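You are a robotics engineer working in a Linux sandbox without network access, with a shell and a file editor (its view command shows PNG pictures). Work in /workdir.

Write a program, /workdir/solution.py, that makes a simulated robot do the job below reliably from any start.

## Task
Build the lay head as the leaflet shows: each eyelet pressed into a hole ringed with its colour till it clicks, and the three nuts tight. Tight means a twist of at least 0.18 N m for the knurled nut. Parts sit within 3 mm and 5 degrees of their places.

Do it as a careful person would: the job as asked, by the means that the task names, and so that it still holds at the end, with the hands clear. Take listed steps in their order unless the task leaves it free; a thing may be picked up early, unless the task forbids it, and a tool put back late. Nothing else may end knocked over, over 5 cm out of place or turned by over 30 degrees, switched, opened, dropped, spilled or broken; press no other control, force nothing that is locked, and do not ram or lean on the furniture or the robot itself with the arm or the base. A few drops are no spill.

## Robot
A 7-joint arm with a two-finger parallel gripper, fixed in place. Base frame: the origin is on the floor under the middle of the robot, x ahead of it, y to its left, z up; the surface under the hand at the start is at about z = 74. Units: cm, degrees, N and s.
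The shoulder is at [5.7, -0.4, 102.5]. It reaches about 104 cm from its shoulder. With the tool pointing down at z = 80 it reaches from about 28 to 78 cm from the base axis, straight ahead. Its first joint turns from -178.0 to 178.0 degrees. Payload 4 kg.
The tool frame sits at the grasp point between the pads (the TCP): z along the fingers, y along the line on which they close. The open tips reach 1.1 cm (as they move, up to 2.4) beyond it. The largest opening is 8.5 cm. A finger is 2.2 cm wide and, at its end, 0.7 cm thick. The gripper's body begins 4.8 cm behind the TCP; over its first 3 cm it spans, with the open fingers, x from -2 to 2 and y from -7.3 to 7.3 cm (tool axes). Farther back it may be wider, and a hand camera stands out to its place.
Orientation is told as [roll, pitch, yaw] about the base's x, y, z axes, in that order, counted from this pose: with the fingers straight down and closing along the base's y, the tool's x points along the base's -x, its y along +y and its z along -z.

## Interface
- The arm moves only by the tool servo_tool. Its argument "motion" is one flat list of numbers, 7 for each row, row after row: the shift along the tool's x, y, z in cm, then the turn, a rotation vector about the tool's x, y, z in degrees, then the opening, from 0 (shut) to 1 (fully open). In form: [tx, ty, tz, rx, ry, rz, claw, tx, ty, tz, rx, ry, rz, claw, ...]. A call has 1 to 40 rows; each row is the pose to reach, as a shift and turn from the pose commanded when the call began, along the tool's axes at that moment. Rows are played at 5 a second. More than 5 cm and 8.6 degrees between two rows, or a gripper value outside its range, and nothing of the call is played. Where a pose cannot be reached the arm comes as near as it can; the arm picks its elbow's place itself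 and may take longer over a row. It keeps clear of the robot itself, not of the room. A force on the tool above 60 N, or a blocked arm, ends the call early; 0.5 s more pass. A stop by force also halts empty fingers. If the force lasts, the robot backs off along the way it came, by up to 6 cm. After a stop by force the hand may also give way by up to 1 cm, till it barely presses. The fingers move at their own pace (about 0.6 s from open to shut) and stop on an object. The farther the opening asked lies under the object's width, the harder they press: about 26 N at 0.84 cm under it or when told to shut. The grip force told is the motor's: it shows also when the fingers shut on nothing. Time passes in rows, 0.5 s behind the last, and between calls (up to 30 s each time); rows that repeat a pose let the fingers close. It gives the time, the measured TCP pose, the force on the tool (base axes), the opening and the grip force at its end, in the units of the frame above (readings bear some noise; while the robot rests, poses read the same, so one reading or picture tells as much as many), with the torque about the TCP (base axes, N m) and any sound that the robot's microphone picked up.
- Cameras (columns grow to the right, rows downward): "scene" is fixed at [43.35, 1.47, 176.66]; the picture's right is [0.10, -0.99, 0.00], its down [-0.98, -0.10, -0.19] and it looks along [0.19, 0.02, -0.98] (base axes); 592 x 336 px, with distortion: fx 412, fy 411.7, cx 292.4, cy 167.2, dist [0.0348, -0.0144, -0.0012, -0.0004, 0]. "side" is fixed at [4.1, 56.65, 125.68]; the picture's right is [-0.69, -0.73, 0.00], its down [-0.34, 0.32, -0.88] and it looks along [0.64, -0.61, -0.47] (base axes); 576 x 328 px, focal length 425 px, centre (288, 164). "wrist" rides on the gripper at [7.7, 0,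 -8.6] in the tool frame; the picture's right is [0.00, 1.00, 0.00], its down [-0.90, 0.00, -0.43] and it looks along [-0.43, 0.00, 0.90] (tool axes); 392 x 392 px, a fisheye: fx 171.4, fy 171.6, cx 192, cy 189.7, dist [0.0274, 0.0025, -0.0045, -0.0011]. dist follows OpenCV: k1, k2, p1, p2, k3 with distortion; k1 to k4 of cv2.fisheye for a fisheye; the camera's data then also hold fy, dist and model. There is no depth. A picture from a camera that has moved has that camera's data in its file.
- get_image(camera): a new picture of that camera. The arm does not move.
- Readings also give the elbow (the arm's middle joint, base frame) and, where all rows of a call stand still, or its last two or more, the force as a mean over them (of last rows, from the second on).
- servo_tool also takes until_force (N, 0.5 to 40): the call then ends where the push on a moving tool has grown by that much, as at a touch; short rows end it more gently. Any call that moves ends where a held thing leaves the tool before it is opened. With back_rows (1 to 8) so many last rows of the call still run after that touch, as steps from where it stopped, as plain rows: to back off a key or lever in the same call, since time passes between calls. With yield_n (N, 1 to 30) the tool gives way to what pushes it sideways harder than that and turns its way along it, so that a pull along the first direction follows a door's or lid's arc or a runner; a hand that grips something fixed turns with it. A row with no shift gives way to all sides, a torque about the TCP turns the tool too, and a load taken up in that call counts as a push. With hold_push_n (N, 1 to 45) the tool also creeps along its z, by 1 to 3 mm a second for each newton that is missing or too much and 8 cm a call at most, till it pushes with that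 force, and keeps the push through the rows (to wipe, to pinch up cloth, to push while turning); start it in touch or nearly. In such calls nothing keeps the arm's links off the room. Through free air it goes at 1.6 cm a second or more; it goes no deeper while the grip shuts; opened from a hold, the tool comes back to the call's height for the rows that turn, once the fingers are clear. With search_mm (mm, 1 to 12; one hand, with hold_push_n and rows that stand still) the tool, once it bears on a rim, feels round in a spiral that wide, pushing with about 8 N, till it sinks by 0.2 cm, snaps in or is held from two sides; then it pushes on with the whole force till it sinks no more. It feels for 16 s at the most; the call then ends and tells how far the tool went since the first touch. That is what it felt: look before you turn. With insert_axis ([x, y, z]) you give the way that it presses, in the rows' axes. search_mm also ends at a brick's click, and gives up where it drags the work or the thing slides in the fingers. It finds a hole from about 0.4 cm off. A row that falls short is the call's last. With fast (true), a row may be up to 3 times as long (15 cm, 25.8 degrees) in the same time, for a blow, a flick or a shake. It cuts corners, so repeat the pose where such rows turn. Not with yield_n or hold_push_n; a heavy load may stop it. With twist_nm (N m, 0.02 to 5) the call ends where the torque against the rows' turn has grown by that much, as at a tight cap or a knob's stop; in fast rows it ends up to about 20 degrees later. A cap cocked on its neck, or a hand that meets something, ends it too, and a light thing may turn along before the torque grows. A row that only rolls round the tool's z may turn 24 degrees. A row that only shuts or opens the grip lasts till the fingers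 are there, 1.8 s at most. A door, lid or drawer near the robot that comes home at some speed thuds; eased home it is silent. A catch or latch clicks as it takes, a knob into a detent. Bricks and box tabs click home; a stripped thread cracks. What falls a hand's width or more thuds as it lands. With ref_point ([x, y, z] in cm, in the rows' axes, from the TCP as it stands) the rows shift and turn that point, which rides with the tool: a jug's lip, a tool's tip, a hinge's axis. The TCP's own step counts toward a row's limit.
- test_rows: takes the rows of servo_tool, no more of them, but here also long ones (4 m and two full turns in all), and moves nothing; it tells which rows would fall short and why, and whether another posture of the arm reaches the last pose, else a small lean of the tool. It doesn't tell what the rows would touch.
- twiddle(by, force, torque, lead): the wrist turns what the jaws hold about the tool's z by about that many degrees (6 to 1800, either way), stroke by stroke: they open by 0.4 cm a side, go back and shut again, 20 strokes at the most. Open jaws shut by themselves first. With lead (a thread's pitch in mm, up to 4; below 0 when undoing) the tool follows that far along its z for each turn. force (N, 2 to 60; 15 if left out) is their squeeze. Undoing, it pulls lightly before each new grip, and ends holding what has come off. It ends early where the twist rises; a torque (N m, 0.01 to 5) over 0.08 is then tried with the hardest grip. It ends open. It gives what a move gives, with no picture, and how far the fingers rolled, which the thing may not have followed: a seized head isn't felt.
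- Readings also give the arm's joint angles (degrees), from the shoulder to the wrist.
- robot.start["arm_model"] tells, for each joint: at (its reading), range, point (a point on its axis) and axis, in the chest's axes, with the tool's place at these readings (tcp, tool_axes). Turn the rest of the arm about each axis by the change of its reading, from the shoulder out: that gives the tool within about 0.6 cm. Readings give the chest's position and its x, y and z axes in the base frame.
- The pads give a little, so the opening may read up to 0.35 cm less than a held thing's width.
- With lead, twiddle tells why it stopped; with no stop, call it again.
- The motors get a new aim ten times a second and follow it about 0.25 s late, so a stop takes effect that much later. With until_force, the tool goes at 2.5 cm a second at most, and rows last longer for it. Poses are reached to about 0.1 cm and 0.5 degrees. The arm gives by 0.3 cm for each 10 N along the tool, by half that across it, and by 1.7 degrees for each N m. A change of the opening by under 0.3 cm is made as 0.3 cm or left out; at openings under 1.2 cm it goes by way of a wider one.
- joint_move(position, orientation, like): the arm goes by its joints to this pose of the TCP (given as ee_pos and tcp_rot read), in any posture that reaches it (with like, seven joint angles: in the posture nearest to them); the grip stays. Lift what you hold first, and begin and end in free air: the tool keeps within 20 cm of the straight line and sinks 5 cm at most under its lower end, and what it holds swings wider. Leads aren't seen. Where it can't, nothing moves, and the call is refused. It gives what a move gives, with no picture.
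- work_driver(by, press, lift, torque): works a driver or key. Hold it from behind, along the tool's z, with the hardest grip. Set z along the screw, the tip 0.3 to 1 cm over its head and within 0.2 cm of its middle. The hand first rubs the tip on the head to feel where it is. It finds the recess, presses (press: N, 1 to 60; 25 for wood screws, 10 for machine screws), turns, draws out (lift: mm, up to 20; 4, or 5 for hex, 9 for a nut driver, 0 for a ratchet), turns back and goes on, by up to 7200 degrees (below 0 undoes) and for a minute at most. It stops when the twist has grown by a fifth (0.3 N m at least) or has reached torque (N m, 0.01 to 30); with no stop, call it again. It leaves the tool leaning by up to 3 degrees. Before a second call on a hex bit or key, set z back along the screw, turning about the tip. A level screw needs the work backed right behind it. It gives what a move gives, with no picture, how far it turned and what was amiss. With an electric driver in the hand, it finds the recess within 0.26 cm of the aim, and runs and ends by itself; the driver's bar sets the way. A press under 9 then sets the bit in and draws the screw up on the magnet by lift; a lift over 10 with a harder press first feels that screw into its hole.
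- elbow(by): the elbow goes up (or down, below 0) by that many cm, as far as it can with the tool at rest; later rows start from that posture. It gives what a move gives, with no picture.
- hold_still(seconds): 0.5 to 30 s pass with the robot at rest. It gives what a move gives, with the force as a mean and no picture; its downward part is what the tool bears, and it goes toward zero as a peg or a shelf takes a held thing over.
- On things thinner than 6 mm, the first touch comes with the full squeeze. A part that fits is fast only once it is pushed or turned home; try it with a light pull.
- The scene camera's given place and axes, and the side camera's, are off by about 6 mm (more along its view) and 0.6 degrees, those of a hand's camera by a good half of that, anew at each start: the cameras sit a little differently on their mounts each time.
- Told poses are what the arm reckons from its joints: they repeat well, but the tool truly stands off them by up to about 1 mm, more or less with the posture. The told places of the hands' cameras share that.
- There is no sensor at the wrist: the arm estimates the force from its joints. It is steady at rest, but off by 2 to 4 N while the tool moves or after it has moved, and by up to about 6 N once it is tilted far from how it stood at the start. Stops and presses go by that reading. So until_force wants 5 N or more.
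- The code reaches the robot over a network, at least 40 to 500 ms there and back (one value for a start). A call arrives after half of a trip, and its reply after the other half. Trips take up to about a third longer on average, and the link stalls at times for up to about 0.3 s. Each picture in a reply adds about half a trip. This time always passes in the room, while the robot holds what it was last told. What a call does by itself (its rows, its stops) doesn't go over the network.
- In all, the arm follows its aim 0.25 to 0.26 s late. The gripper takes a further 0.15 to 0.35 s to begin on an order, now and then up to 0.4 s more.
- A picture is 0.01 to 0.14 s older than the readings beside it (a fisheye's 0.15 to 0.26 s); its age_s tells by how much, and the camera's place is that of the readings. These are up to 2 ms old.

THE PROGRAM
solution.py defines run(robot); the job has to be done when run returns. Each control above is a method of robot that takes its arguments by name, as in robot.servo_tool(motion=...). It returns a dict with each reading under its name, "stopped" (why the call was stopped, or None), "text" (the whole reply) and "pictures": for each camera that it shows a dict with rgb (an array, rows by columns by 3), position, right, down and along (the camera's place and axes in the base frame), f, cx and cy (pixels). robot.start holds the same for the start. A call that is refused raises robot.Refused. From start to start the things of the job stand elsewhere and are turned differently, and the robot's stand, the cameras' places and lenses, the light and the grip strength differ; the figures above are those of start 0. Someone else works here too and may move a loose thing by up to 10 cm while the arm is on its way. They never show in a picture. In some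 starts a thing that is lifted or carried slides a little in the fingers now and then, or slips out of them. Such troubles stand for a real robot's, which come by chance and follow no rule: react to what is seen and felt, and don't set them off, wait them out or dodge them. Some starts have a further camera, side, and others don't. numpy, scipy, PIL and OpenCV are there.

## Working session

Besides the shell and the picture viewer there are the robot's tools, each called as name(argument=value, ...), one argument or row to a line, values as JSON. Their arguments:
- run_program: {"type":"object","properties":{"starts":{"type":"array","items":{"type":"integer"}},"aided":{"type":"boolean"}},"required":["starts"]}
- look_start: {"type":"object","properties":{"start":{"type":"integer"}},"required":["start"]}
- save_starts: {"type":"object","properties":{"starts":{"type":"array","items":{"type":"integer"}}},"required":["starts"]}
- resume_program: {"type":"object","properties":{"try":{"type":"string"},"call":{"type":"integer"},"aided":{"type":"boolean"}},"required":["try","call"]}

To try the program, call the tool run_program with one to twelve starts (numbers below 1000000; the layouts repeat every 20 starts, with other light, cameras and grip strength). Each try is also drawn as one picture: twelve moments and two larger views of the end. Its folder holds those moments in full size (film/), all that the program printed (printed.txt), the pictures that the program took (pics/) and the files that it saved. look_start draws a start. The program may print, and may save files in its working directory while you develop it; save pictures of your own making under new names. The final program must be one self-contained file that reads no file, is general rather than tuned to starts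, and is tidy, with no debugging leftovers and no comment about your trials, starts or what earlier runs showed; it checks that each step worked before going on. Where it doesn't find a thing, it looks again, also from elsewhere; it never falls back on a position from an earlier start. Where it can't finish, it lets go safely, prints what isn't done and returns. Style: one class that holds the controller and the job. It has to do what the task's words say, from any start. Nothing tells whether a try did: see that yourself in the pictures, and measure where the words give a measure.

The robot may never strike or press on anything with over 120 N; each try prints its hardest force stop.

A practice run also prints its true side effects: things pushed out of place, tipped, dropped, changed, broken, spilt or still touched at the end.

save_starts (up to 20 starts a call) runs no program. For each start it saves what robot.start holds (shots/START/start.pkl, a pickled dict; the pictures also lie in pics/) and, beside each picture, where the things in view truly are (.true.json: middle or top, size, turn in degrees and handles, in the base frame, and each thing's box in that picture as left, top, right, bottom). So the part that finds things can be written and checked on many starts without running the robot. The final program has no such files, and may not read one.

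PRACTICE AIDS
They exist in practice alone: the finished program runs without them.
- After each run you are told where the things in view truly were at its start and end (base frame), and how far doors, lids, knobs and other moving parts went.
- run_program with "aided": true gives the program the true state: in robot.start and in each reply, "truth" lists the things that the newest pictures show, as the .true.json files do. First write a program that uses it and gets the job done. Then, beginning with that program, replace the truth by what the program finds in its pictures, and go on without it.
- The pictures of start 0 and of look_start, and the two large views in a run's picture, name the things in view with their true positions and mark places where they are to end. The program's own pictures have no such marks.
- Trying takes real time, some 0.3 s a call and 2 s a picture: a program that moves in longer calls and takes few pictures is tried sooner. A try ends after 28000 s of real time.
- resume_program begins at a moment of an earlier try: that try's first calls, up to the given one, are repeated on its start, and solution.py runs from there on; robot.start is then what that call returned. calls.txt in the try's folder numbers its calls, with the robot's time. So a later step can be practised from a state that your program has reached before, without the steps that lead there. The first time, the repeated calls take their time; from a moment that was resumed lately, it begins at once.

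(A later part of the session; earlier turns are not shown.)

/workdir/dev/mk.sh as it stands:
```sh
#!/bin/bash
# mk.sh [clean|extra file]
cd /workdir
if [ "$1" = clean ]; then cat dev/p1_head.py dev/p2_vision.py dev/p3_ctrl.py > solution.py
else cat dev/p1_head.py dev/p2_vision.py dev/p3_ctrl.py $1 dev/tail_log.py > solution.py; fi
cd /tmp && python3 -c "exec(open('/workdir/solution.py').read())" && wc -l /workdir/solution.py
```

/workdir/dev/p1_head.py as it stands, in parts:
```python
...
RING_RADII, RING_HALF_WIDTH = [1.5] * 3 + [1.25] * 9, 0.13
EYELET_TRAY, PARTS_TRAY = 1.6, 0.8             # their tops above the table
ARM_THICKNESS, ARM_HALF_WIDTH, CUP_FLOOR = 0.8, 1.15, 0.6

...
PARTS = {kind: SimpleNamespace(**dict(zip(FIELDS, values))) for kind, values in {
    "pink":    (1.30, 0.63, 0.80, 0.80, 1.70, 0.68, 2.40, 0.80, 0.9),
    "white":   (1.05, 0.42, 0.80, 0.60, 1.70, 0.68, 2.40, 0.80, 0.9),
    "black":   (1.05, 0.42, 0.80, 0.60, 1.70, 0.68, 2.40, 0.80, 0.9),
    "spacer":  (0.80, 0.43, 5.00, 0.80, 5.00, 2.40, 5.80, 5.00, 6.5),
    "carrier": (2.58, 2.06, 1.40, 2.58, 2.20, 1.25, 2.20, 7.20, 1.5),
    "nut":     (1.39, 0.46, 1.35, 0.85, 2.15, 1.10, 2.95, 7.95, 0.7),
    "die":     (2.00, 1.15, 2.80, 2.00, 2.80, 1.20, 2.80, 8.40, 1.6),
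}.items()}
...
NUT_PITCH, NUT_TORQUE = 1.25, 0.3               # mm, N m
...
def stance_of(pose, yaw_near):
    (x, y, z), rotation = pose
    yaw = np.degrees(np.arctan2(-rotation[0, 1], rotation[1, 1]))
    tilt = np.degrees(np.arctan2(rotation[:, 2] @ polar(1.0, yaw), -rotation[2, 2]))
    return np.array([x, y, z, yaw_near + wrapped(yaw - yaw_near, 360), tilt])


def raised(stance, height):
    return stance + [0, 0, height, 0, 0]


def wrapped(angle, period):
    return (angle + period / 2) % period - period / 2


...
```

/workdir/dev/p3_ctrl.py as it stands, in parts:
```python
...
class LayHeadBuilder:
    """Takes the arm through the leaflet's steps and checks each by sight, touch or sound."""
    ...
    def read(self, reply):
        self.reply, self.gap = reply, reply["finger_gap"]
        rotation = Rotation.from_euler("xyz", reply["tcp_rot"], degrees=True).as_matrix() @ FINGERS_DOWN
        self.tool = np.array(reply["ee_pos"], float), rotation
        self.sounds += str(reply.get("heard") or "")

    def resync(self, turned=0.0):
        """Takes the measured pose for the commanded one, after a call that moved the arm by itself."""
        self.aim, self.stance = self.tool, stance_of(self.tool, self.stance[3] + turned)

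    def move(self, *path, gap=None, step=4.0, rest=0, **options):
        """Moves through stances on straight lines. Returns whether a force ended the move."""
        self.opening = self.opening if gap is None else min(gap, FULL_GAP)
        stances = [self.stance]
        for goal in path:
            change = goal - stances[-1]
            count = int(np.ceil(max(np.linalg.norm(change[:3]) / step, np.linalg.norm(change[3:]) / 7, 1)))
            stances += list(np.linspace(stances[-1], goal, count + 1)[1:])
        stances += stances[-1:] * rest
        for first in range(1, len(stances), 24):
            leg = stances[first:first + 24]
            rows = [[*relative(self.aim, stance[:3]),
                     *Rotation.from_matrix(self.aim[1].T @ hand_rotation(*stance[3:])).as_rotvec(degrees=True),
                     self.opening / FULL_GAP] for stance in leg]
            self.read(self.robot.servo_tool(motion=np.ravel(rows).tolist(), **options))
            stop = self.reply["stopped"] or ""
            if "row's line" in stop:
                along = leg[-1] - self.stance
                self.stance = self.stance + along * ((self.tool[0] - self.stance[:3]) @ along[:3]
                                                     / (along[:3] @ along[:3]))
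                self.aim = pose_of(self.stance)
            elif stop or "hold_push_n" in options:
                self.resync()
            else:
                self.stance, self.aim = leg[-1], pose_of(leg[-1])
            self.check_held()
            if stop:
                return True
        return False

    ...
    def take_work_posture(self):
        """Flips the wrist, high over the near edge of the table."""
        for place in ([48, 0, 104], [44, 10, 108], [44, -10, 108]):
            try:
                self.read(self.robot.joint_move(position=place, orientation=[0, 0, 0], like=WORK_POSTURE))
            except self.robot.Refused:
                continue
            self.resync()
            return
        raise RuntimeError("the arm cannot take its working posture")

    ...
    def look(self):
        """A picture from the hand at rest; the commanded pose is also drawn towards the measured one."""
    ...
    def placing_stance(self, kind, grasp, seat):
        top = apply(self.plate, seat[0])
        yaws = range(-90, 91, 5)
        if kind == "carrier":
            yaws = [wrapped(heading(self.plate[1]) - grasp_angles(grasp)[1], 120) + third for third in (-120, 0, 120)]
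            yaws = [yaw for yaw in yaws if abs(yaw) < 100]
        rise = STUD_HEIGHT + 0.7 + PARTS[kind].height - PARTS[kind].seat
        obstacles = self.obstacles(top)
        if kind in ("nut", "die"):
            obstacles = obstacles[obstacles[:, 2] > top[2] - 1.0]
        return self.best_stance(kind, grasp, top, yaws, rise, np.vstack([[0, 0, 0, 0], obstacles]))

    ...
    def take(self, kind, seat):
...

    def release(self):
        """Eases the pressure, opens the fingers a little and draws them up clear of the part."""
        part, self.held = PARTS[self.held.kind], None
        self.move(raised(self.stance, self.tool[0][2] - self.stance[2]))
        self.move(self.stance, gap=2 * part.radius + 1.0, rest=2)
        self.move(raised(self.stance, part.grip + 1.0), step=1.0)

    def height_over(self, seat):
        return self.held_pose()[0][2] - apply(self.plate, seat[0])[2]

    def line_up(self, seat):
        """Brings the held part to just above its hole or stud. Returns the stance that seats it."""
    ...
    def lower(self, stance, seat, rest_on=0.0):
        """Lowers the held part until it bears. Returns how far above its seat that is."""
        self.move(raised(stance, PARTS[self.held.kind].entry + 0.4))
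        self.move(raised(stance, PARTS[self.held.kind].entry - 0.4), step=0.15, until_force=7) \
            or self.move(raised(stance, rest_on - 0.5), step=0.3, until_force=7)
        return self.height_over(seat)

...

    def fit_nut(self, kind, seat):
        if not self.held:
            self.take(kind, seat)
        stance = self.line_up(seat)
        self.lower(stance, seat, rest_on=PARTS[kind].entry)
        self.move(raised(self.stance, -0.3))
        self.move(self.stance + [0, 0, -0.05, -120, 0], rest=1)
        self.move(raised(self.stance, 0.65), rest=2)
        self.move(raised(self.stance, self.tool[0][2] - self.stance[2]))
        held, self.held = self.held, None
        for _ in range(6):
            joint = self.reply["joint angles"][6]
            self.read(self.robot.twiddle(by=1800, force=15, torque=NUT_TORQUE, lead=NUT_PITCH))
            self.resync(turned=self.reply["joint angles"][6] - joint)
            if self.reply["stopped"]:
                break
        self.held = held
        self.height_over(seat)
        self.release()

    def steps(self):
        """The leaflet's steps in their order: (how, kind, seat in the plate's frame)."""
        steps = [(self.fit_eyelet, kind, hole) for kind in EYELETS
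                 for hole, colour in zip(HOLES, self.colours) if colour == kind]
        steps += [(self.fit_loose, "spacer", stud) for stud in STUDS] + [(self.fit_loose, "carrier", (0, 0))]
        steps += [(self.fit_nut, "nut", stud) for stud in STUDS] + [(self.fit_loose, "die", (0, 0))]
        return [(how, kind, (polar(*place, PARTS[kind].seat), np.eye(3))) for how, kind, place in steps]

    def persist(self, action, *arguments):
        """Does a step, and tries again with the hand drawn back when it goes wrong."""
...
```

```bash
cd /workdir; cat > dev/lg.sh <<'E'
#!/bin/bash
# lg.sh rundir from-pattern occurrence nlines
L=$(ls -d /workdir/runs/$1*)/short.log
n=$(grep -n -- "$2" $L | sed -n "${3}p" | cut -d: -f1)
sed -n "$((n-${5:-0})),$((n+$4))p" $L | grep -v "hold_ " | sed 's/ q \[[^]]*\]//; s/stopped in row//; s/{.until_force.: \([0-9]*\)}/uf\1/; s/  */ /g; s/\[ /[/g; s/ \]/]/g' | cut -c1-${W:-210}
E
chmod +x dev/lg.sh; L=runs/009_start0/short.log; grep -E "< lower|< press|> fit_|feel" $L | sed 's/P(.*//' | tr -d '\n' | sed 's/  */ /g; s/> fit_/\n/g'; echo; dev/lg.sh 009_start0 "> fit_nut" 1 62; dev/lg.sh 009_start0 "> fit_loose carrier" 1 48 | tail -30
```

```text
 
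eyelet pink < lower 0.14 < press True 
eyelet pink < lower 0.12 < press True 
eyelet pink < lower 0.13 < press True 
eyelet white < lower 0.14 < press True 
eyelet white < lower 0.13 < press True 
eyelet white < lower 0.14 < press True 
eyelet white < lower 0.75 < press True 
eyelet white < lower 0.64 < press True 
eyelet white < lower 0.14 < press True 
eyelet black < lower 0.64 < press True 
eyelet black < lower 0.15 < press True 
eyelet black < lower 0.65 < press True 
loose spacer < lower -0.00 
loose spacer < lower -0.01 
loose spacer < lower -0.01 
loose carrier < lower -0.04 
nut nut < lower 0.69 
nut nut < lower 0.71 
nut nut < lower 0.71 
loose die < lower 0.17
 > fit_nut nut P([6.4 0. 7.95],[0. 0. 0.]) 
 > take nut P([6.4 0. 7.95],[0. 0. 0.]) 
 > close_in nut P([6.4 0. 7.95],[0. 0. 0.]) 
 < find fit(P([55.47 -15.33 76.94],[0. 0. 0.]),q=0.95,n=0)
 < picking_stance [55.47 -15.33 78.19 -15. -0.]
 #473 servo 655.2 [55.41 -15.37 87.58] [-0.2, 0.3, -15.2] e [-0.06 -0.04 0.07] F [1.1, 1.3, -0.4] Mz -0.09 g 4.03 0.1 
 #475 PIC v093
 > notice view [nut] 
 < picking_stance [55.47 -15.37 78.2 -15. -0.]
 #476 servo 657.5 [55.44 -15.33 84.23] [-0.3, 0.3, -15.1] e [-0.03 0.04 0.03] F [1.5, 0.9, -0.4] Mz -0.17 g 4.03 0.0 
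 #477 servo 659.8 [55.44 -15.37 80.48] [-0.3, 0.4, -15.1] e [-0.03 -0. -0.02] F [1.6, -0.5, 0.1] Mz -0.08 g 4.03 0.0 uf10 
 #479 PIC v094
 < close_in [fit(P([55.53 -15.33 76.95],[0. 0. 0.]),q=0.83,n=0),[55.53 -15.33 78.2 -15. -0.]]
 #480 servo 661.8 [55.47 -15.32 79.92] [-0.3, 0.3, -15.1] e [-0.06 0.01 0.02] F [1.4, -0.1, 0.3] Mz -0.06 g 4.03 0.1 
 #481 servo 663.4 [55.53 -15.25 78.17] [-0.2, 0.4, -15.1] e [0. 0.08 -0.03] F [2.2, 0.1, -0.3] Mz -0.06 g 4.03 0.1 uf6 
 #482 servo 665.1 [55.53 -15.29 78.27] [-0.2, 0.4, -15.1] e [0. 0.04 0.07] F [2.21, 0.0, -0.4] Mz -0.05 g 2.64 26.3 
 #484 PIC v095
 < fit_held fit(P([-0.2 0.03 1.57],[23.2 176.2 0.5]),q=0.93,n=52)
 #485 servo 668.2 [55.53 -15.35 80.75] [-0.3, 0.4, -15.1] e [0. -0.03 0.04] F [1.6, -0.2, -1.3] Mz -0.11 g 2.64 25.6 
 > line_up P([6.4 0. 7.95],[0. 0. 0.]) 
 #486 servo 671.4 [69.49 2.75 88.33] [0.0, 0.0, 0.1] e [0.03 -0. -0.05] F [2.0, 0.3, -0.9] Mz -0.11 g 2.64 26.2 
 #488 PIC v096
 < fit_held fit(P([-0.17 0.03 1.52],[23.3 176.8 0.3]),q=0.96,n=53)
 < fit_plate fit(P([63.35 4.6 76.21],[0. 0. -16.8]),q=0.99,n=474)
 < track_plate 0.02
 #489 servo 673.5 [69.5 2.76 87.35] [0.0, 0.0, 0.0] e [0.04 0.01 -0.01] F [2.3, 0.3, 0.0] Mz -0.09 g 2.64 25.6 
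 #490 servo 674.5 [69.46 2.76 86.81] [0.0, 0.0, 0.0] e [0. 0.01 -0.07] F [2.0, 0.4, -0.2] Mz -0.06 g 2.64 25.7 uf10 
 #492 PIC v097
 < fit_held fit(P([-0.21 0.03 1.58],[23.2 176.5 0.4]),q=0.98,n=55)
 < fit_plate fit(P([63.32 4.6 76.21],[0. 0. -16.8]),q=0.99,n=466)
 < track_plate 0.03
 < line_up [69.43 2.75 85.48 0. -0.]
 > lower [69.43 2.75 85.48 0. -0.] P([6.4 0. 7.95],[0. 0. 0.]) {'rest_on': 0.7}
 #493 servo 676.5 [69.41 2.77 86.57] [0.0, 0.0, 0.1] e [-0.02 0.02 -0.01] F [1.8, 0.6, -0.3] Mz -0.06 g 2.64 25.8 
 #494 servo 678.6 [69.45 2.74 86.17] [0.0, -0.1, 0.0] e [0.02 -0.01 0.39] F [1.7, 0.1, 0.5] Mz 0.02 g 2.64 25.5 uf7 6: TOUCH 
 < height_over 0.69
 < lower 0.69
 #495 servo 679.4 [69.45 2.75 86.17] [0.0, -0.1, 0.0] e [0.02 -0. 0.3] F [0.5, 0.0, 4.7] Mz 0.01 g 2.64 25.2 
 #496 servo 683.8 [69.47 2.75 86.12] [0.0, 0.0, -120.1] e [0.04 -0. 0.3] F [-1.0, 0.7, 4.1] Mz -0.03 g 2.64 25.4 
 #497 servo 684.9 [69.47 2.75 86.13] [-0.1, 0.0, -120.2] e [0.04 -0. -0.34] F [1.61, 0.96, -5.72] Mz -0.03 g 2.64 25.1 
 #498 servo 685.7 [69.47 2.75 86.13] [-0.1, 0.0, -120.2] e [0.04 -0. 0.] F [-1.0, 0.5, -2.5] Mz -0.02 g 2.64 25.7 
 #499 twidd 758.0 [69.51 2.73 85.86] [-0.6, 0.3, -150.5] e F [2.02, 0.94, 0.25] Mz -0.01 g 4.09 0.0 {'by': 1800, 'force': 15, 'torque': 0.3, 'lead': 1.25} {'fingers rolled': 930.0, 'strokes': 6}
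 #500 twidd 829.6 [69.47 2.72 85.54] [-0.8, 0.2, -151.2] e F [1.5, 0.88, -0.3] Mz -0.07 g 4.09 0.1 {'by': 1800, 'force': 15, 'torque': 0.3, 'lead': 1.25} {'fingers rolled': 900.0, 'strokes': 6}
 #501 twidd 875.7 [69.46 2.77 85.45] [0.2, 0.9, -79.0] e F [1.11, 0.57, -0.75] Mz -0.01 g 4.09 0.0 {'by': 1800, 'force': 15, 'torque': 0.3, 'lead': 1.25} the twist at the wrist rose to the torque asked for {'fi
 < height_over -0.03
 > release 
 #502 servo 877.0 [69.45 2.77 85.45] [0.2, 0.9, -79.0] e [-0.01 0. 0.] F [1.8, 0.5, -0.7] Mz -0.04 g 2.64 25.8 
 #503 servo 878.5 [69.46 2.77 85.46] [0.2, 0.9, -79.5] e [0. 0. 0.01] F [1.38, 0.33, -0.61] Mz -0.03 g 3.76 0.0 
 #504 servo 879.7 [69.45 2.71 87.63] [0.2, 0.9, -79.4] e [-0.01 -0.06 0.08] F [1.3, 0.9, -0.3] Mz -0.16 g 3.76 0.1 
 > fit_nut nut P([-3.2 5.54 7.95],[0. 0. 0.]) 
 > take nut P([-3.2 5.54 7.95],[0. 0. 0.]) 
 > close_in nut P([-3.2 5.54 7.95],[0. 0. 0.]) 
 < find fit(P([57.54 -20.62 76.94],[0. 0. 0.]),q=0.91,n=0)
 < picking_stance [57.54 -20.62 78.19 -55. -0.]
 #505 servo 881.9 [57.41 -20.64 87.5] [0.3, 0.1, -55.2] e [-0.13 -0.02 -0.01] F [2.5, 0.6, -0.4] Mz -0.05 g 4.09 0.0 
 #507 PIC v098
 > notice view [nut] 
 #454 servo 630.8 [72.99 -20.11 78.76] [-0.2, 0.4, -1.4] e [-0.1 -0.06 -0.09] F [1.2, 0.6, -0.5] Mz 0.06 g 6.4 0.1 
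 #455 servo 632.4 [73.06 -20.07 76.94] [-0.2, 0.4, -1.4] e [-0.03 -0.02 -0.06] F [0.6, 1.1, 0.3] Mz -0.13 g 6.4 0.0 uf6 
 #456 servo 634.2 [73.06 -20.08 76.96] [-0.1, 0.3, -1.7] e [-0.03 -0.03 -0.04] F [0.59, 1.05, 0.43] Mz -0.13 g 5.21 25.8 
 #458 PIC v090
 < fit_held fit(P([0.01 0.04 0.7],[0.2 179. 0.]),q=0.89,n=215)
 #459 servo 637.0 [73.08 -20.07 79.45] [-0.2, 0.3, -1.7] e [0. -0.02 -0.04] F [1.2, 1.0, -2.5] Mz -0.13 g 5.21 25.1 
 > line_up P([0. 0. 7.2],[0. 0. 0.]) 
 #460 servo 640.4 [63.26 4.59 87.84] [-0.1, 0.1, -16.6] e [-0.03 -0. -0.03] F [2.2, 0.0, -2.9] Mz -0.08 g 5.21 25.7 
 #462 PIC v091
 < fit_held fit(P([0. 0.04 0.71],[0.3 179.1 0.]),q=0.81,n=195)
 < fit_plate fit(P([63.3 4.59 76.21],[0. 0. -16.7]),q=1.00,n=323)
 < track_plate 0.02
 #463 servo 642.4 [63.29 4.64 86.84] [-0.2, 0.2, -16.6] e [0.02 0.04 -0.02] F [2.0, 0.0, -2.3] Mz -0.06 g 5.21 26.1 
 #464 servo 643.4 [63.3 4.64 86.34] [-0.1, 0.1, -16.6] e [0.03 0.04 -0.03] F [2.3, 0.2, -2.7] Mz -0.01 g 5.21 26.0 uf10 
 #466 PIC v092
 < fit_held fit(P([0.02 0.03 0.69],[0.3 178.9 0.]),q=0.80,n=193)
 < fit_plate fit(P([63.35 4.59 76.21],[0. 0. -16.7]),q=0.99,n=320)
 < track_plate 0.05
 < line_up [63.32 4.6 84.17 -16.76 -0.]
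 > lower [63.32 4.6 84.17 -16.76 -0.] P([0. 0. 7.2],[0. 0. 0.]) 
 #467 servo 645.5 [63.35 4.65 86.06] [-0.1, 0.1, -16.6] e [0.03 0.05 -0.01] F [2.4, -0.1, -2.5] Mz -0.08 g 5.21 26.0 
 #468 servo 647.3 [63.38 4.58 85.23] [-0.2, 0.1, -16.6] e [0.06 -0.02 -0.04] F [2.6, 0.2, -1.7] Mz -0.08 g 5.21 25.6 uf7 
 #469 servo 649.3 [63.38 4.58 84.13] [-0.1, 0.1, -16.6] e [0.06 -0.02 0.46] F [2.8, 0.9, -0.8] Mz -0.08 g 5.21 25.2 uf7 6: TOUCH 
 < height_over -0.04
 < lower -0.04
 > release 
 #470 servo 650.1 [63.38 4.57 84.13] [-0.1, 0.1, -16.6] e [0.06 -0.03 0.] F [2.57, 0.86, -0.86] Mz -0.08 g 5.21 26.3 
 #471 servo 651.6 [63.38 4.56 84.13] [-0.1, 0.1, -16.9] e [0.06 -0.04 0.] F [2.5, 0.89, -0.88] Mz -0.11 g 6.11 0.1 
 #472 servo 652.8 [63.35 4.62 86.42] [-0.1, 0.1, -16.9] e [0.03 0.02 0.04] F [2.1, 0.2, -2.2] Mz -0.13 g 6.11 0.0 
 > fit_nut nut P([6.4 0. 7.95],[0. 0. 0.]) 
```

```bash
cd /workdir; cat > dev/x_torque.py <<'E'

def run(robot):
    b=LayHeadBuilder(robot); _S['b']=b; b.move(b.stance,gap=0,rest=4); out=[]
    def step(d):
        b.move(b.stance+[0,0,0,d,0],rest=1); out.append((round(b.stance[3],1),round(stance_of(b.tool,-80)[3],1),b.reply['moment'][2],b.sounds)); b.sounds=''
    for d in [-0.5]*6+[-1]*8+[-3]*8+[-7]*8+[2]*6: step(d)
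    print(*out)
E
dev/mk.sh dev/x_torque.py
```

```text
1087 /workdir/solution.py
```

resume_program(
  try="009_start0",
  call=501,
  aided=true,
)

```text
start 0: the program ran to its end; ended at 708 s after 37 calls; force stops 0; side effects: none; picture: runs/010_start0/film.png
truly, at the start (base frame, cm): lay plate middle [63.4, 4.6, 78.4], turned -107.0 degrees; die carrier middle [74.7, -20.1, 75.1], turned -91.0 degrees; closing die middle [59.5, -32.5, 75.4], turned -90.0 degrees; long spacer middle [62.0, -13.5, 77.3], turned -90.0 degrees; long spacer middle [62.0, -20.0, 77.3], turned -90.0 degrees; long spacer middle [62.0, -26.5, 77.3], turned -90.0 degrees; pink eyelet middle [58.5, 34.8, 75.6], turned -90.0 degrees; pink eyelet middle [64.1, 40.2, 75.6], turned -90.0 degrees; pink eyelet middle [58.5, 24.0, 75.6], turned -90.0 degrees; black eyelet middle [64.1, 29.4, 75.6], turned -90.0 degrees; white eyelet middle [69.7, 34.8, 75.6], turned -90.0 degrees; white eyelet middle [58.5, 40.2, 75.6], turned -90.0 degrees; black eyelet middle [69.7, 24.0, 75.6], turned -90.0 degrees; white eyelet middle [58.5, 29.4, 75.6], turned -90.0 degrees; white eyelet middle [64.1, 34.8, 75.6], turned -90.0 degrees; black eyelet middle [69.7, 40.2, 75.6], turned -90.0 degrees
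truly, at the end (base frame, cm): lay plate middle [63.4, 4.6, 78.4], turned -107.0 degrees; die carrier middle [74.7, -20.1, 75.1], turned -91.0 degrees; closing die middle [59.5, -32.5, 75.4], turned -90.0 degrees; long spacer middle [62.0, -13.5, 77.3], turned -90.0 degrees; long spacer middle [62.0, -20.0, 77.3], turned -90.0 degrees; long spacer middle [62.0, -26.5, 77.3], turned -90.0 degrees; pink eyelet middle [58.5, 34.8, 75.6], turned -90.0 degrees; pink eyelet middle [64.1, 40.2, 75.6], turned -90.0 degrees; pink eyelet middle [58.5, 24.0, 75.6], turned -90.0 degrees; black eyelet middle [64.1, 29.4, 75.6], turned -90.0 degrees; white eyelet middle [69.7, 34.8, 75.6], turned -90.0 degrees; white eyelet middle [58.5, 40.2, 75.6], turned -90.0 degrees; black eyelet middle [69.7, 24.0, 75.6], turned -90.0 degrees; white eyelet middle [58.5, 29.4, 75.6], turned -90.0 degrees; white eyelet middle [64.1, 34.8, 75.6], turned -90.0 degrees; black eyelet middle [69.7, 40.2, 75.6], turned -90.0 degrees
(np.float64(164.6), np.float64(-195.8), -0.03, '') (np.float64(164.1), np.float64(-196.3), 0.0, '') (np.float64(163.6), np.float64(-196.8), -0.01, '') (np.float64(163.1), np.float64(-197.3), 0.02, '') (np.float64(162.6), np.float64(-197.8), 0.06, '') (np.float64(162.1), np.float64(-198.3), 0.02, '') (np.float64(161.1), np.float64(-199.3), 0.05, '') (np.float64(160.1), np.float64(-200.1), -0.01, '') (np.float64(159.1), np.float64(-201.2), 0.0, '') (np.float64(158.1), np.float64(-202.0), 0.03, '') (np.float64(157.1), np.float64(-203.0), 0.07, '') (np.float64(156.1), np.float64(-204.0), -0.03, '') (np.float64(155.1), np.float64(-205.0), -0.05, '') (np.float64(154.1), np.float64(-206.0), -0.06, '') (np.float64(151.1), np.float64(-209.0), -0.03, '') (np.float64(148.1), np.float64(-212.2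), -0.07, '') (np.float64(145.1), np.float64(-215.0), -0.02, '') (np.float64(142.1), np.float64(-218.3), -0.08, '') (np.float64(139.1), np.float64(-221.1), -0.05, '') (np.float64(136.1), np.float64(-224.3), -0.07, '') (np.float64(133.1), np.float64(-227.0), -0.11, '') (np.float64(130.1), np.float64(-230.1), -0.07, '') (np.float64(123.1), np.float64(-237.0), 0.0, '') (np.float64(116.1), np.float64(-244.1), -0.05, '') (np.float64(109.1), np.float64(-251.2), -0.15, '') (np.float64(102.1), np.float64(-258.2), 0.06, '') (np.float64(95.1), np.float64(94.9), -0.04, '') (np.float64(88.1), np.float64(87.7), -0.02, '') (np.float64(81.1), np.float64(80.7), -0.11, '') (np.float64(74.1), np.float64(73.7), -0.13, '') (np.float64(76.1), np.float64(75.9), -0.14, '') (np.float64(78.1), np.float64(77.9), -0.09, '') (np.float64(80.1), np.float64(79.7), 0.0, '') (np.float64(82.1), np.float64(81.7), -0.06, '') (np.float64(84.1), np.float64(83.9), -0.11, '') (np.float64(86.1), np.float64(85.8), -0.11, '')
```

```bash
cd /workdir; head -8 runs/009_start0/calls.txt | cut -c1-200; sed -n '498,503p' runs/009_start0/calls.txt | cut -c1-200; wc -l runs/009_start0/calls.txt runs/010_start0/calls.txt; head -3 runs/010_start0/short.log | cut -c1-250; sed -n '1,6p;497,503p' runs/010_start0/calls.txt | cut -c1-160
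```

```text
1 13.9 s joint_move
2 16.4 s servo_tool
3 17.5 s hold_still
4 17.5 s get_image
5 19.0 s servo_tool
6 20.1 s hold_still
7 20.1 s get_image
8 22.3 s servo_tool
498 685.7 s servo_tool
499 758.0 s twiddle
500 829.6 s twiddle
501 875.7 s twiddle
502 877.0 s servo_tool
503 878.5 s servo_tool
  599 runs/009_start0/calls.txt
  538 runs/010_start0/calls.txt
 1137 total
 #1 servo 672.5 [ 46.72  -4.16 101.35] [-0.1, -0.7, 165.1] e [0.   0.   0.01] F [1.14, 1.96, 0.11] Mz -0.11 g 0.0 20.0 q [ 8 16 19 94 -6 71 -3]   
 #2 servo 673.5 [ 46.71  -4.15 101.34] [0.2, -0.6, 164.2] e [-0.01  0.01  0.  ] F [1.0, 1.9, 0.3] Mz -0.03 g 0.0 20.4 q [ 8 16 19 94 -5 71 -4]   
 #3 servo 674.4 [ 46.7   -4.14 101.34] [0.2, -0.7, 163.7] e [-0.02  0.02  0.  ] F [1.3, 1.9, 0.3] Mz 0.0 g 0.0 20.1 q [ 8 16 19 94 -5 71 -5]   
1 0.1 s joint_move
2 2.5 s servo_tool
3 3.5 s hold_still
4 3.6 s get_image
5 5.1 s servo_tool
6 6.1 s hold_still
497 663.9 s servo_tool
498 664.7 s servo_tool
499 666.8 s twiddle
500 668.9 s twiddle
501 670.9 s twiddle
502 672.5 s servo_tool
503 673.5 s servo_tool
```

View /workdir/runs/010_start0/film.png

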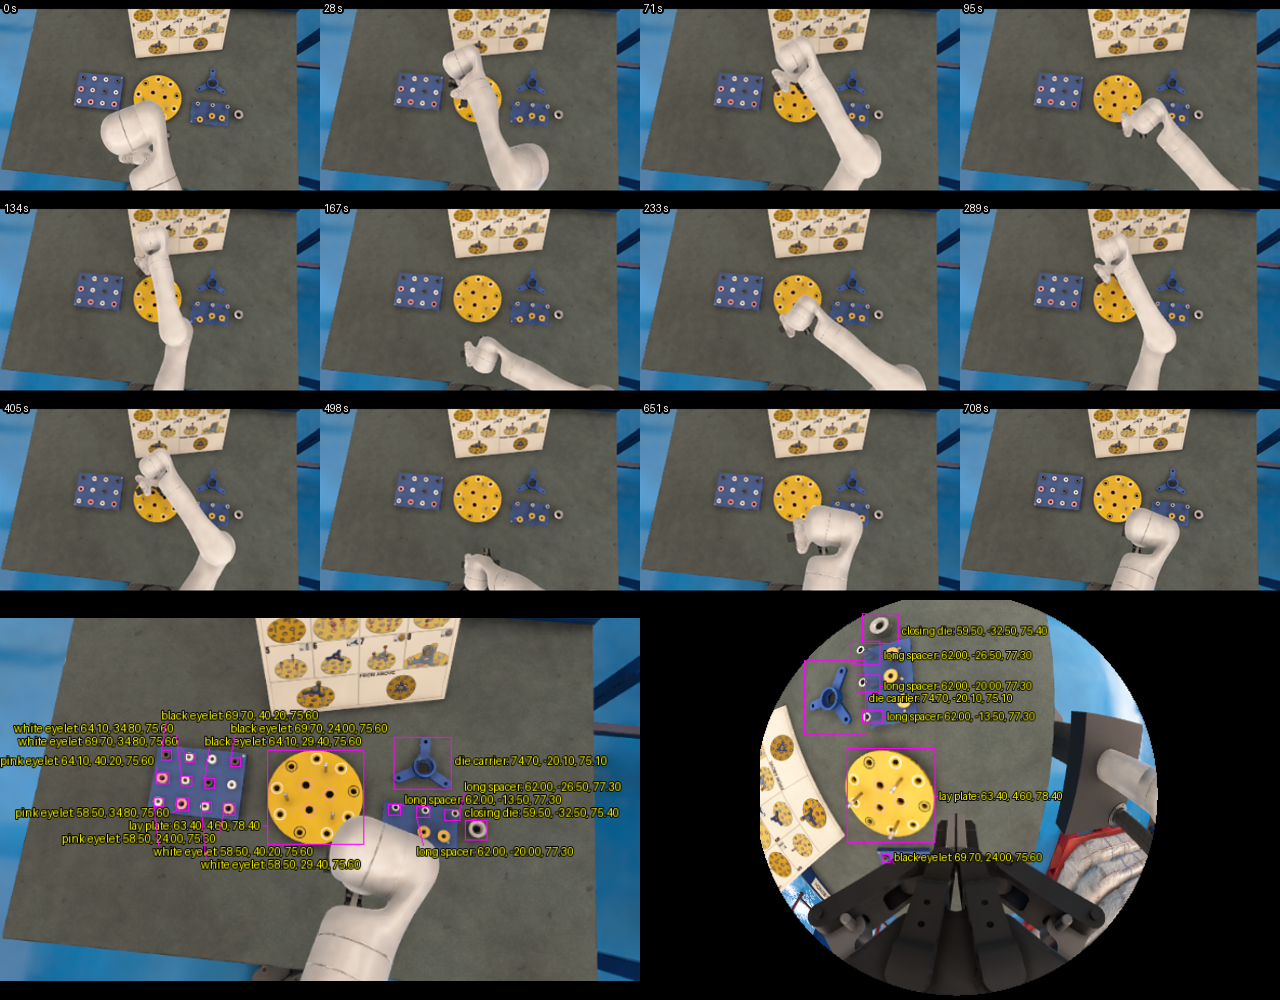

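```bash
cd /workdir; head -5 runs/009_start0/short.log | cut -c1-330; grep -h -A1 REFUSED runs/00[789]*/short.log | cut -c1-260; for d in runs/008*; do sed -n 2,3p $d/short.log | grep joint | cut -c1-150; done; ls runs/009_start0 | grep -v "^v[0-9]"
```

```text
 > take_work_posture 
  REFUSED joint_move it found no way there; nothing moved
  #1 joint 13.9 [ 44.03  10.03 108.03] [0.1, -0.2, 0.1] e  F [1.0, 2.3, 0.1] Mz -0.11 g 8.51 0.0 q [ -36   34  -87   86 -146  -92  -50] {'position': [44, 10, 108], 'orientation': [0, 0, 0], 'like': [-35, 50, -80, 85, -130, -90, -40]}  
 > prepare 
  > search_plate {'freedom': (1, 1, 0.5, 1, 1, 4)}
  REFUSED joint_move it found no way there; nothing moved
  #1 joint 13.9 [ 44.03  10.03 108.03] [0.1, -0.2, 0.1] e  F [1.0, 2.3, 0.1] Mz -0.11 g 8.51 0.0 q [ -36   34  -87   86 -146  -92  -50] {'position': [44, 10, 108], 'orientation': [0, 0, 0], 'like': [-35, 50, -80, 85, -130, -90, -40]}  
  #1 joint 15.4 [ 47.98  -0.02 104.03] [-0.1, -0.3, 0.2] e  F [0.9, 2.4, -2.2] Mz -0.02 g 8.51 0.1 q [ -46   40  -86   88 -140  -89  -39] {'position':
  #1 joint 18.2 [ 47.97  -0.02 104.02] [-0.1, 0.0, 0.0] e  F [-0.2, 0.4, -0.6] Mz 0.05 g 8.51 0.2 q [ -46   40  -86   87 -140  -90  -39] {'position': 
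  #1 joint 11.0 [ 48.03  -0.07 103.98] [-0.1, -0.3, 0.0] e  F [2.1, 0.6, 1.7] Mz -0.04 g 8.53 0.0 q [ -46   40  -86   87 -139  -89  -39] {'position': 
  #1 joint 13.8 [ 48.03  -0.03 103.92] [-0.1, -0.1, -0.1] e  F [0.0, 0.5, -1.4] Mz 0.04 g 8.52 0.0 q [ -46   41  -86   87 -139  -90  -39] {'position':
  #1 joint 14.8 [ 48.01   0.05 103.98] [-0.1, 0.1, 0.0] e  F [0.5, 0.4, 1.3] Mz 0.1 g 8.52 0.1 q [ -46   41  -86   87 -139  -90  -39] {'position': [48
  #1 joint 11.3 [ 47.99   0.01 104.04] [-0.1, 0.1, -0.2] e  F [-1.0, 0.3, -1.1] Mz 0.07 g 8.52 0.1 q [ -46   41  -86   87 -139  -90  -39] {'position':
  #1 joint 13.0 [ 48.05  -0.01 103.97] [0.0, -0.2, -0.2] e  F [0.3, 0.2, 0.2] Mz -0.06 g 8.52 0.1 q [ -46   40  -86   87 -140  -89  -39] {'position': 
  #1 joint 10.3 [ 47.98   0.02 104.02] [-0.2, -0.1, -0.2] e  F [-0.3, 0.6, -1.6] Mz 0.15 g 8.5 0.0 q [ -46   40  -86   87 -140  -89  -39] {'position':
calls.txt
film
film.png
pics
printed.txt
short.log
solution.py
```

```bash
cd /workdir; python3 - <<'E'
s=open('dev/p3_ctrl.py').read()
s=s.replace('''        self.held = held
        self.height_over(seat)''','''        self.held, self.opening = held, self.gap
        self.height_over(seat)''')
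open('dev/p3_ctrl.py','w').write(s)
s=open('dev/p1_head.py').read().replace("2.80, 8.40, 1.6)","2.80, 8.60, 1.4)").replace("ARM_THICKNESS, ARM_HALF_WIDTH, CUP_FLOOR = 0.8, 1.15, 0.6","ARM_THICKNESS, ARM_HALF_WIDTH = 0.8, 1.15").replace("EYELET_TRAY, PARTS_TRAY = 1.6, 0.8             # their tops above the table\n","")
open('dev/p1_head.py','w').write(s)
E
cat > dev/x_torque.py <<'E'

def run(robot):
    b=LayHeadBuilder(robot); _S['b']=b; b.take_work_posture(); b.persist(b.prepare)
    for how,kind,seat in b.steps()[12:17]:
        b.persist(how,kind,seat); b.fitted.append((kind,seat))
    b.move(b.stance*[1,1,1,0,1]+[0,0,0,70,0]); b.move(raised(b.stance,-2.1),step=0.5)
    b.move(b.stance,gap=0,rest=4); out=[]
    def step(d):
        b.move(b.stance+[0,0,0,d,0],rest=1); out.append(f"({b.stance[3]:.1f} {stance_of(b.tool,0)[3]:.1f} {b.reply['moment'][2]} {b.sounds})"); b.sounds=''
    for d in [-0.5]*6+[-1]*8+[-3]*8+[-7]*10+[2]*6: step(d)
    print(*out); b.move(b.stance,gap=4,rest=3); b.move(raised(b.stance,5)); b.look()
E
dev/mk.sh dev/x_torque.py
```

```text
1090 /workdir/solution.py
```

run_program(
  starts=[2],
  aided=true,
)

```text
start 2: the program ran to its end; ended at 507 s after 226 calls; force stops 0; side effects: none; picture: runs/011_start2/film.png
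truly, at the start (base frame, cm): lay plate middle [63.1, 6.0, 78.4], turned -74.0 degrees; die carrier middle [84.0, -20.1, 75.1], turned -86.0 degrees; closing die middle [74.0, -33.6, 75.4], turned -94.0 degrees; long spacer middle [62.0, -13.5, 77.3], turned -90.0 degrees; long spacer middle [62.0, -20.0, 77.3], turned -90.0 degrees; long spacer middle [62.0, -26.5, 77.3], turned -90.0 degrees; pink eyelet middle [58.5, 34.8, 75.6], turned -90.0 degrees; pink eyelet middle [64.1, 40.2, 75.6], turned -90.0 degrees; pink eyelet middle [58.5, 24.0, 75.6], turned -90.0 degrees; black eyelet middle [64.1, 29.4, 75.6], turned -90.0 degrees; white eyelet middle [69.7, 34.8, 75.6], turned -90.0 degrees; white eyelet middle [58.5, 40.2, 75.6], turned -90.0 degrees; black eyelet middle [69.7, 24.0, 75.6], turned -90.0 degrees; white eyelet middle [58.5, 29.4, 75.6], turned -90.0 degrees; white eyelet middle [64.1, 34.8, 75.6], turned -90.0 degrees; black eyelet middle [69.7, 40.2, 75.6], turned -90.0 degrees
truly, at the end (base frame, cm): lay plate middle [63.1, 6.0, 78.4], turned -74.0 degrees; die carrier middle [64.6, 6.4, 82.3], turned -74.0 degrees; closing die middle [74.0, -33.6, 75.4], turned -94.0 degrees; long spacer middle [69.3, 7.8, 78.7], turned -66.0 degrees; long spacer middle [61.6, -0.2, 78.7], turned -69.0 degrees; long spacer middle [58.5, 10.4, 78.7], turned -56.0 degrees; pink eyelet middle [58.5, 34.8, 75.6], turned -90.0 degrees; pink eyelet middle [64.1, 40.2, 75.6], turned -90.0 degrees; pink eyelet middle [58.5, 24.0, 75.6], turned -90.0 degrees; black eyelet middle [64.1, 29.4, 75.6], turned -90.0 degrees; white eyelet middle [69.7, 34.8, 75.6], turned -90.0 degrees; white eyelet middle [58.5, 40.2, 75.6], turned -90.0 degrees; black eyelet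 middle [69.7, 24.0, 75.6], turned -90.0 degrees; white eyelet middle [58.5, 29.4, 75.6], turned -90.0 degrees; white eyelet middle [64.1, 34.8, 75.6], turned -90.0 degrees; black eyelet middle [69.7, 40.2, 75.6], turned -90.0 degrees
(69.5 69.9 0.33 ) (69.0 69.4 0.29 ) (68.5 69.0 0.29 ) (68.0 68.6 0.04 ) (67.5 68.1 0.32 ) (67.0 67.6 0.28 ) (66.0 66.5 0.39 ) (65.0 65.6 0.18 ) (64.0 64.5 0.13 ) (63.0 63.5 0.16 ) (62.0 62.5 0.21 ) (61.0 61.1 0.2 ) (60.0 60.5 0.2 ) (59.0 59.3 0.06 ) (56.0 56.9 0.45 ) (53.0 54.1 0.38 ) (50.0 50.8 0.61 ) (47.0 47.8 0.44 ) (44.0 44.9 0.52 ) (41.0 41.7 0.3 ) (38.0 38.7 0.33 ) (35.0 35.7 0.3 ) (28.0 28.3 0.05 ) (21.0 22.0 0.54 ) (14.0 14.7 0.37 ) (7.0 7.5 0.24 ) (0.0 0.3 0.16 ) (-7.0 -6.4 0.2 ) (-14.0 -12.9 0.46 ) (-21.0 -20.5 0.35 ) (-28.0 -27.6 0.24 ) (-35.0 -34.6 0.22 ) (-33.0 -33.6 -0.28 ) (-31.0 -31.5 -0.12 ) (-29.0 -29.4 -0.13 ) (-27.0 -27.3 -0.13 ) (-25.0 -25.2 -0.14 ) (-23.0 -23.0 -0.06 )
```

```bash
cd /workdir; grep twidd runs/011_start2/short.log | sed 's/ q \[[^]]*\]//' | cut -c1-330; cat > dev/x_torque.py <<'E'

def run(robot):
    b=LayHeadBuilder(robot); _S['b']=b; b.opening=b.gap
    b.move(b.stance,gap=0,rest=4)
    def sweep(d,n):
        out=[]
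        for _ in range(n):
            b.move(b.stance+[0,0,0,d,0]); out.append(f"{b.stance[3]:.0f}:{stance_of(b.tool,b.stance[3])[3]-b.stance[3]:.1f}/{b.reply['moment'][2]}{b.sounds}"); b.sounds=''
        print(*out)
    sweep(3,20); sweep(-3,26); sweep(3,20)
    b.move(b.stance,gap=4,rest=3)
    for t in (0.3,0.3,0.45,0.6,0.9,1.5):
        r=robot.twiddle(by=200,force=15,torque=t,lead=1.25); print(t,r['ee_pos'],r['fingers rolled'],r['strokes'],r['stopped'],r.get('heard'))
E
dev/mk.sh dev/x_torque.py; grep twiddle runs/011_start2/calls.txt
```

```text
  #176 twidd 350.8 [69.22  7.74 85.6 ] [0.4, 0.3, -144.9] e  F [2.81, -2.2, 1.24] Mz 0.14 g 4.12 0.0 {'by': 1800, 'force': 15, 'torque': 0.3, 'lead': 1.25}  {'fingers rolled': 930.0, 'strokes': 6}
  #177 twidd 410.9 [69.25  7.75 85.39] [0.3, 0.3, -144.7] e  F [2.12, -0.48, 0.61] Mz 0.14 g 4.09 0.1 {'by': 1800, 'force': 15, 'torque': 0.3, 'lead': 1.25}  {'fingers rolled': 720.0, 'strokes': 5}
  #178 twidd 449.3 [69.28  7.74 85.37] [-0.1, -0.3, -10.6] e  F [1.37, -2.07, 0.89] Mz 0.03 g 4.12 0.0 {'by': 1800, 'force': 15, 'torque': 0.3, 'lead': 1.25} the twist at the wrist rose to the torque asked for {'fingers rolled': 270.0, 'strokes': 4}
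1092 /workdir/solution.py
176 350.8 s twiddle
177 410.9 s twiddle
178 449.3 s twiddle
```

resume_program(
  try="011_start2",
  call=178,
  aided=true,
)

```text
start 2: the program ran to its end; ended at 619 s after 74 calls; force stops 0; side effects: none; picture: runs/012_start2/film.png
truly, at the start (base frame, cm): lay plate middle [63.1, 6.0, 78.4], turned -74.0 degrees; die carrier middle [84.0, -20.1, 75.1], turned -86.0 degrees; closing die middle [74.0, -33.6, 75.4], turned -94.0 degrees; long spacer middle [62.0, -13.5, 77.3], turned -90.0 degrees; long spacer middle [62.0, -20.0, 77.3], turned -90.0 degrees; long spacer middle [62.0, -26.5, 77.3], turned -90.0 degrees; pink eyelet middle [58.5, 34.8, 75.6], turned -90.0 degrees; pink eyelet middle [64.1, 40.2, 75.6], turned -90.0 degrees; pink eyelet middle [58.5, 24.0, 75.6], turned -90.0 degrees; black eyelet middle [64.1, 29.4, 75.6], turned -90.0 degrees; white eyelet middle [69.7, 34.8, 75.6], turned -90.0 degrees; white eyelet middle [58.5, 40.2, 75.6], turned -90.0 degrees; black eyelet middle [69.7, 24.0, 75.6], turned -90.0 degrees; white eyelet middle [58.5, 29.4, 75.6], turned -90.0 degrees; white eyelet middle [64.1, 34.8, 75.6], turned -90.0 degrees; black eyelet middle [69.7, 40.2, 75.6], turned -90.0 degrees
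truly, at the end (base frame, cm): lay plate middle [63.1, 6.0, 78.4], turned -74.0 degrees; die carrier middle [64.6, 6.4, 82.3], turned -74.0 degrees; closing die middle [74.0, -33.6, 75.4], turned -94.0 degrees; long spacer middle [69.3, 7.8, 78.7], turned -66.0 degrees; long spacer middle [61.6, -0.2, 78.7], turned -69.0 degrees; long spacer middle [58.5, 10.5, 78.7], turned -56.0 degrees; pink eyelet middle [58.5, 34.8, 75.6], turned -90.0 degrees; pink eyelet middle [64.1, 40.2, 75.6], turned -90.0 degrees; pink eyelet middle [58.5, 24.0, 75.6], turned -90.0 degrees; black eyelet middle [64.1, 29.4, 75.6], turned -90.0 degrees; white eyelet middle [69.7, 34.8, 75.6], turned -90.0 degrees; white eyelet middle [58.5, 40.2, 75.6], turned -90.0 degrees; black eyelet middle [69.7, 24.0, 75.6], turned -90.0 degrees; white eyelet middle [58.5, 29.4, 75.6], turned -90.0 degrees; white eyelet middle [64.1, 34.8, 75.6], turned -90.0 degrees; black eyelet middle [69.7, 40.2, 75.6], turned -90.0 degrees
-8:-0.0/-0.03 -5:-0.1/-0.11 -2:-0.1/-0.23 1:-0.2/-0.2 4:-0.4/-0.11 7:-0.1/-0.18 10:0.1/0.16 13:0.0/0.04 16:0.2/0.03 19:0.3/0.04 22:0.0/-0.03 25:0.1/0.0 28:0.3/-0.02 31:0.2/0.08 34:0.1/0.1 37:0.2/0.13 40:0.0/0.13 43:0.2/0.09 46:0.2/0.02 49:0.1/0.15
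46:0.3/0.08 43:0.1/0.12 40:0.4/0.19 37:0.4/0.11 34:0.1/0.05 31:0.5/0.09 28:0.3/0.06 25:0.3/0.25 22:0.4/0.23 19:0.3/0.04 16:0.4/0.09 13:0.5/0.08 10:0.6/0.19 7:0.6/0.16 4:0.8/0.29 1:0.8/0.3 -2:1.0/0.49 -5:0.8/0.51 -8:0.9/0.56 -11:1.3/0.53 -14:0.8/0.43 -17:0.7/0.41 -20:0.8/0.36 -23:0.5/0.24 -26:0.6/0.21 -29:0.5/0.17
-26:-0.7/-0.35 -23:-0.5/-0.29 -20:-0.2/-0.17 -17:-0.4/-0.24 -14:-0.2/-0.15 -11:-0.1/-0.06 -8:-0.0/0.01 -5:-0.3/-0.12 -2:-0.5/-0.23 1:-0.3/-0.2 4:-0.5/-0.1 7:-0.2/0.04 10:0.0/0.06 13:0.0/0.08 16:-0.1/0.04 19:-0.1/0.08 22:0.0/0.06 25:0.2/0.05 28:0.1/0.05 31:0.3/0.13
0.3 [69.29, 7.73, 85.34] 22.0 2 the twist at the wrist rose to the torque asked for None
0.3 [69.28, 7.73, 85.34] 1.0 2 the twist at the wrist rose to the torque asked for None
0.45 [69.27, 7.73, 85.34] 1.0 2 the twist at the wrist rose to the torque asked for None
0.6 [69.44, 7.74, 85.27] 200.0 3 None None
0.9 [69.31, 7.73, 85.23] 200.0 3 None None
1.5 [69.18, 7.78, 85.09] 200.0 5 None None
```

```bash
cd /workdir; python3 - <<'E'
s=open('dev/p3_ctrl.py').read()
a=s.index('    def fit_nut'); b=s.index('    def steps')
s=s[:a]+'''    def start_nut(self, kind, seat):
        """Sets a nut on its stud, gives it a third of a turn and tries it with a light pull."""
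        if not self.held:
            self.take(kind, seat)
        entry = PARTS[kind].entry
        if abs(self.lower(self.line_up(seat), seat, rest_on=entry) - entry) > 0.4:
            raise RuntimeError("the nut does not rest on its stud")
        self.move(raised(self.stance, -0.3))
        self.move(self.stance + [0, 0, -0.05, -120, 0], rest=1)
        level = self.tool[0][2]
        self.move(raised(self.stance, 0.65), rest=2)
        if self.tool[0][2] > level + 0.17:
            raise RuntimeError("the nut did not catch its thread")
        self.ease()

    def tighten_nut(self, kind, seat):
        """Runs a nut down, and makes sure with one slow turn that it bears the twist."""
        held, self.held = self.held, None
        for _ in range(6):
            joint = self.reply["joint angles"][6]
            self.read(self.robot.twiddle(by=1800, force=15, torque=NUT_TORQUE, lead=NUT_PITCH))
            self.resync(turned=self.reply["joint angles"][6] - joint)
            if self.reply["stopped"]:
                break
        self.move(self.stance * [1, 1, 1, 0, 0], gap=self.gap)
        self.move(self.stance, gap=0, rest=3)
        self.held = held
        self.height_over(seat)
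        self.move(*[self.stance - [0, 0, 0, angle, 0] for angle in range(2, 31, 2)], twist_nm=NUT_TORQUE + 0.05)
        self.release()

    def fit_nut(self, kind, seat):
        self.start_nut(kind, seat)
        self.tighten_nut(kind, seat)

'''+s[b:]
s=s.replace('''    def release(self):
        """Eases the pressure, opens the fingers a little and draws them up clear of the part."""
        part, self.held = PARTS[self.held.kind], None
        self.move(raised(self.stance, self.tool[0][2] - self.stance[2]))
''','''    def ease(self):
        """Stops pushing or pulling."""
        if abs(self.tool[0][2] - self.stance[2]) > 0.1:
            self.move(raised(self.stance, self.tool[0][2] - self.stance[2]))

    def release(self):
        """Opens the fingers a little and draws them up clear of the part."""
        part, self.held = PARTS[self.held.kind], None
        self.ease()
''')
s=s.replace('''        yaws = range(-90, 91, 5)
        if kind == "carrier":
            yaws = [wrapped(''','''        yaws = range(30 if kind == "nut" else -90, 91, 5)
        if kind == "carrier":
            yaws = [wrapped(''')
s=s.replace('''            if "row's line" in stop:''','''            if "row's line" in stop and "until_force" in options:''')
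s=s.replace('for place in ([48, 0, 104], [44, 10, 108], [44, -10, 108]):','for place in ([44, 8, 106], [48, 0, 104], [44, -10, 108], [40, 20, 104], [40, -20, 104], [52, 4, 100]):')
open('dev/p3_ctrl.py','w').write(s)
E
dev/mk.sh
```

```text
1099 /workdir/solution.py
```

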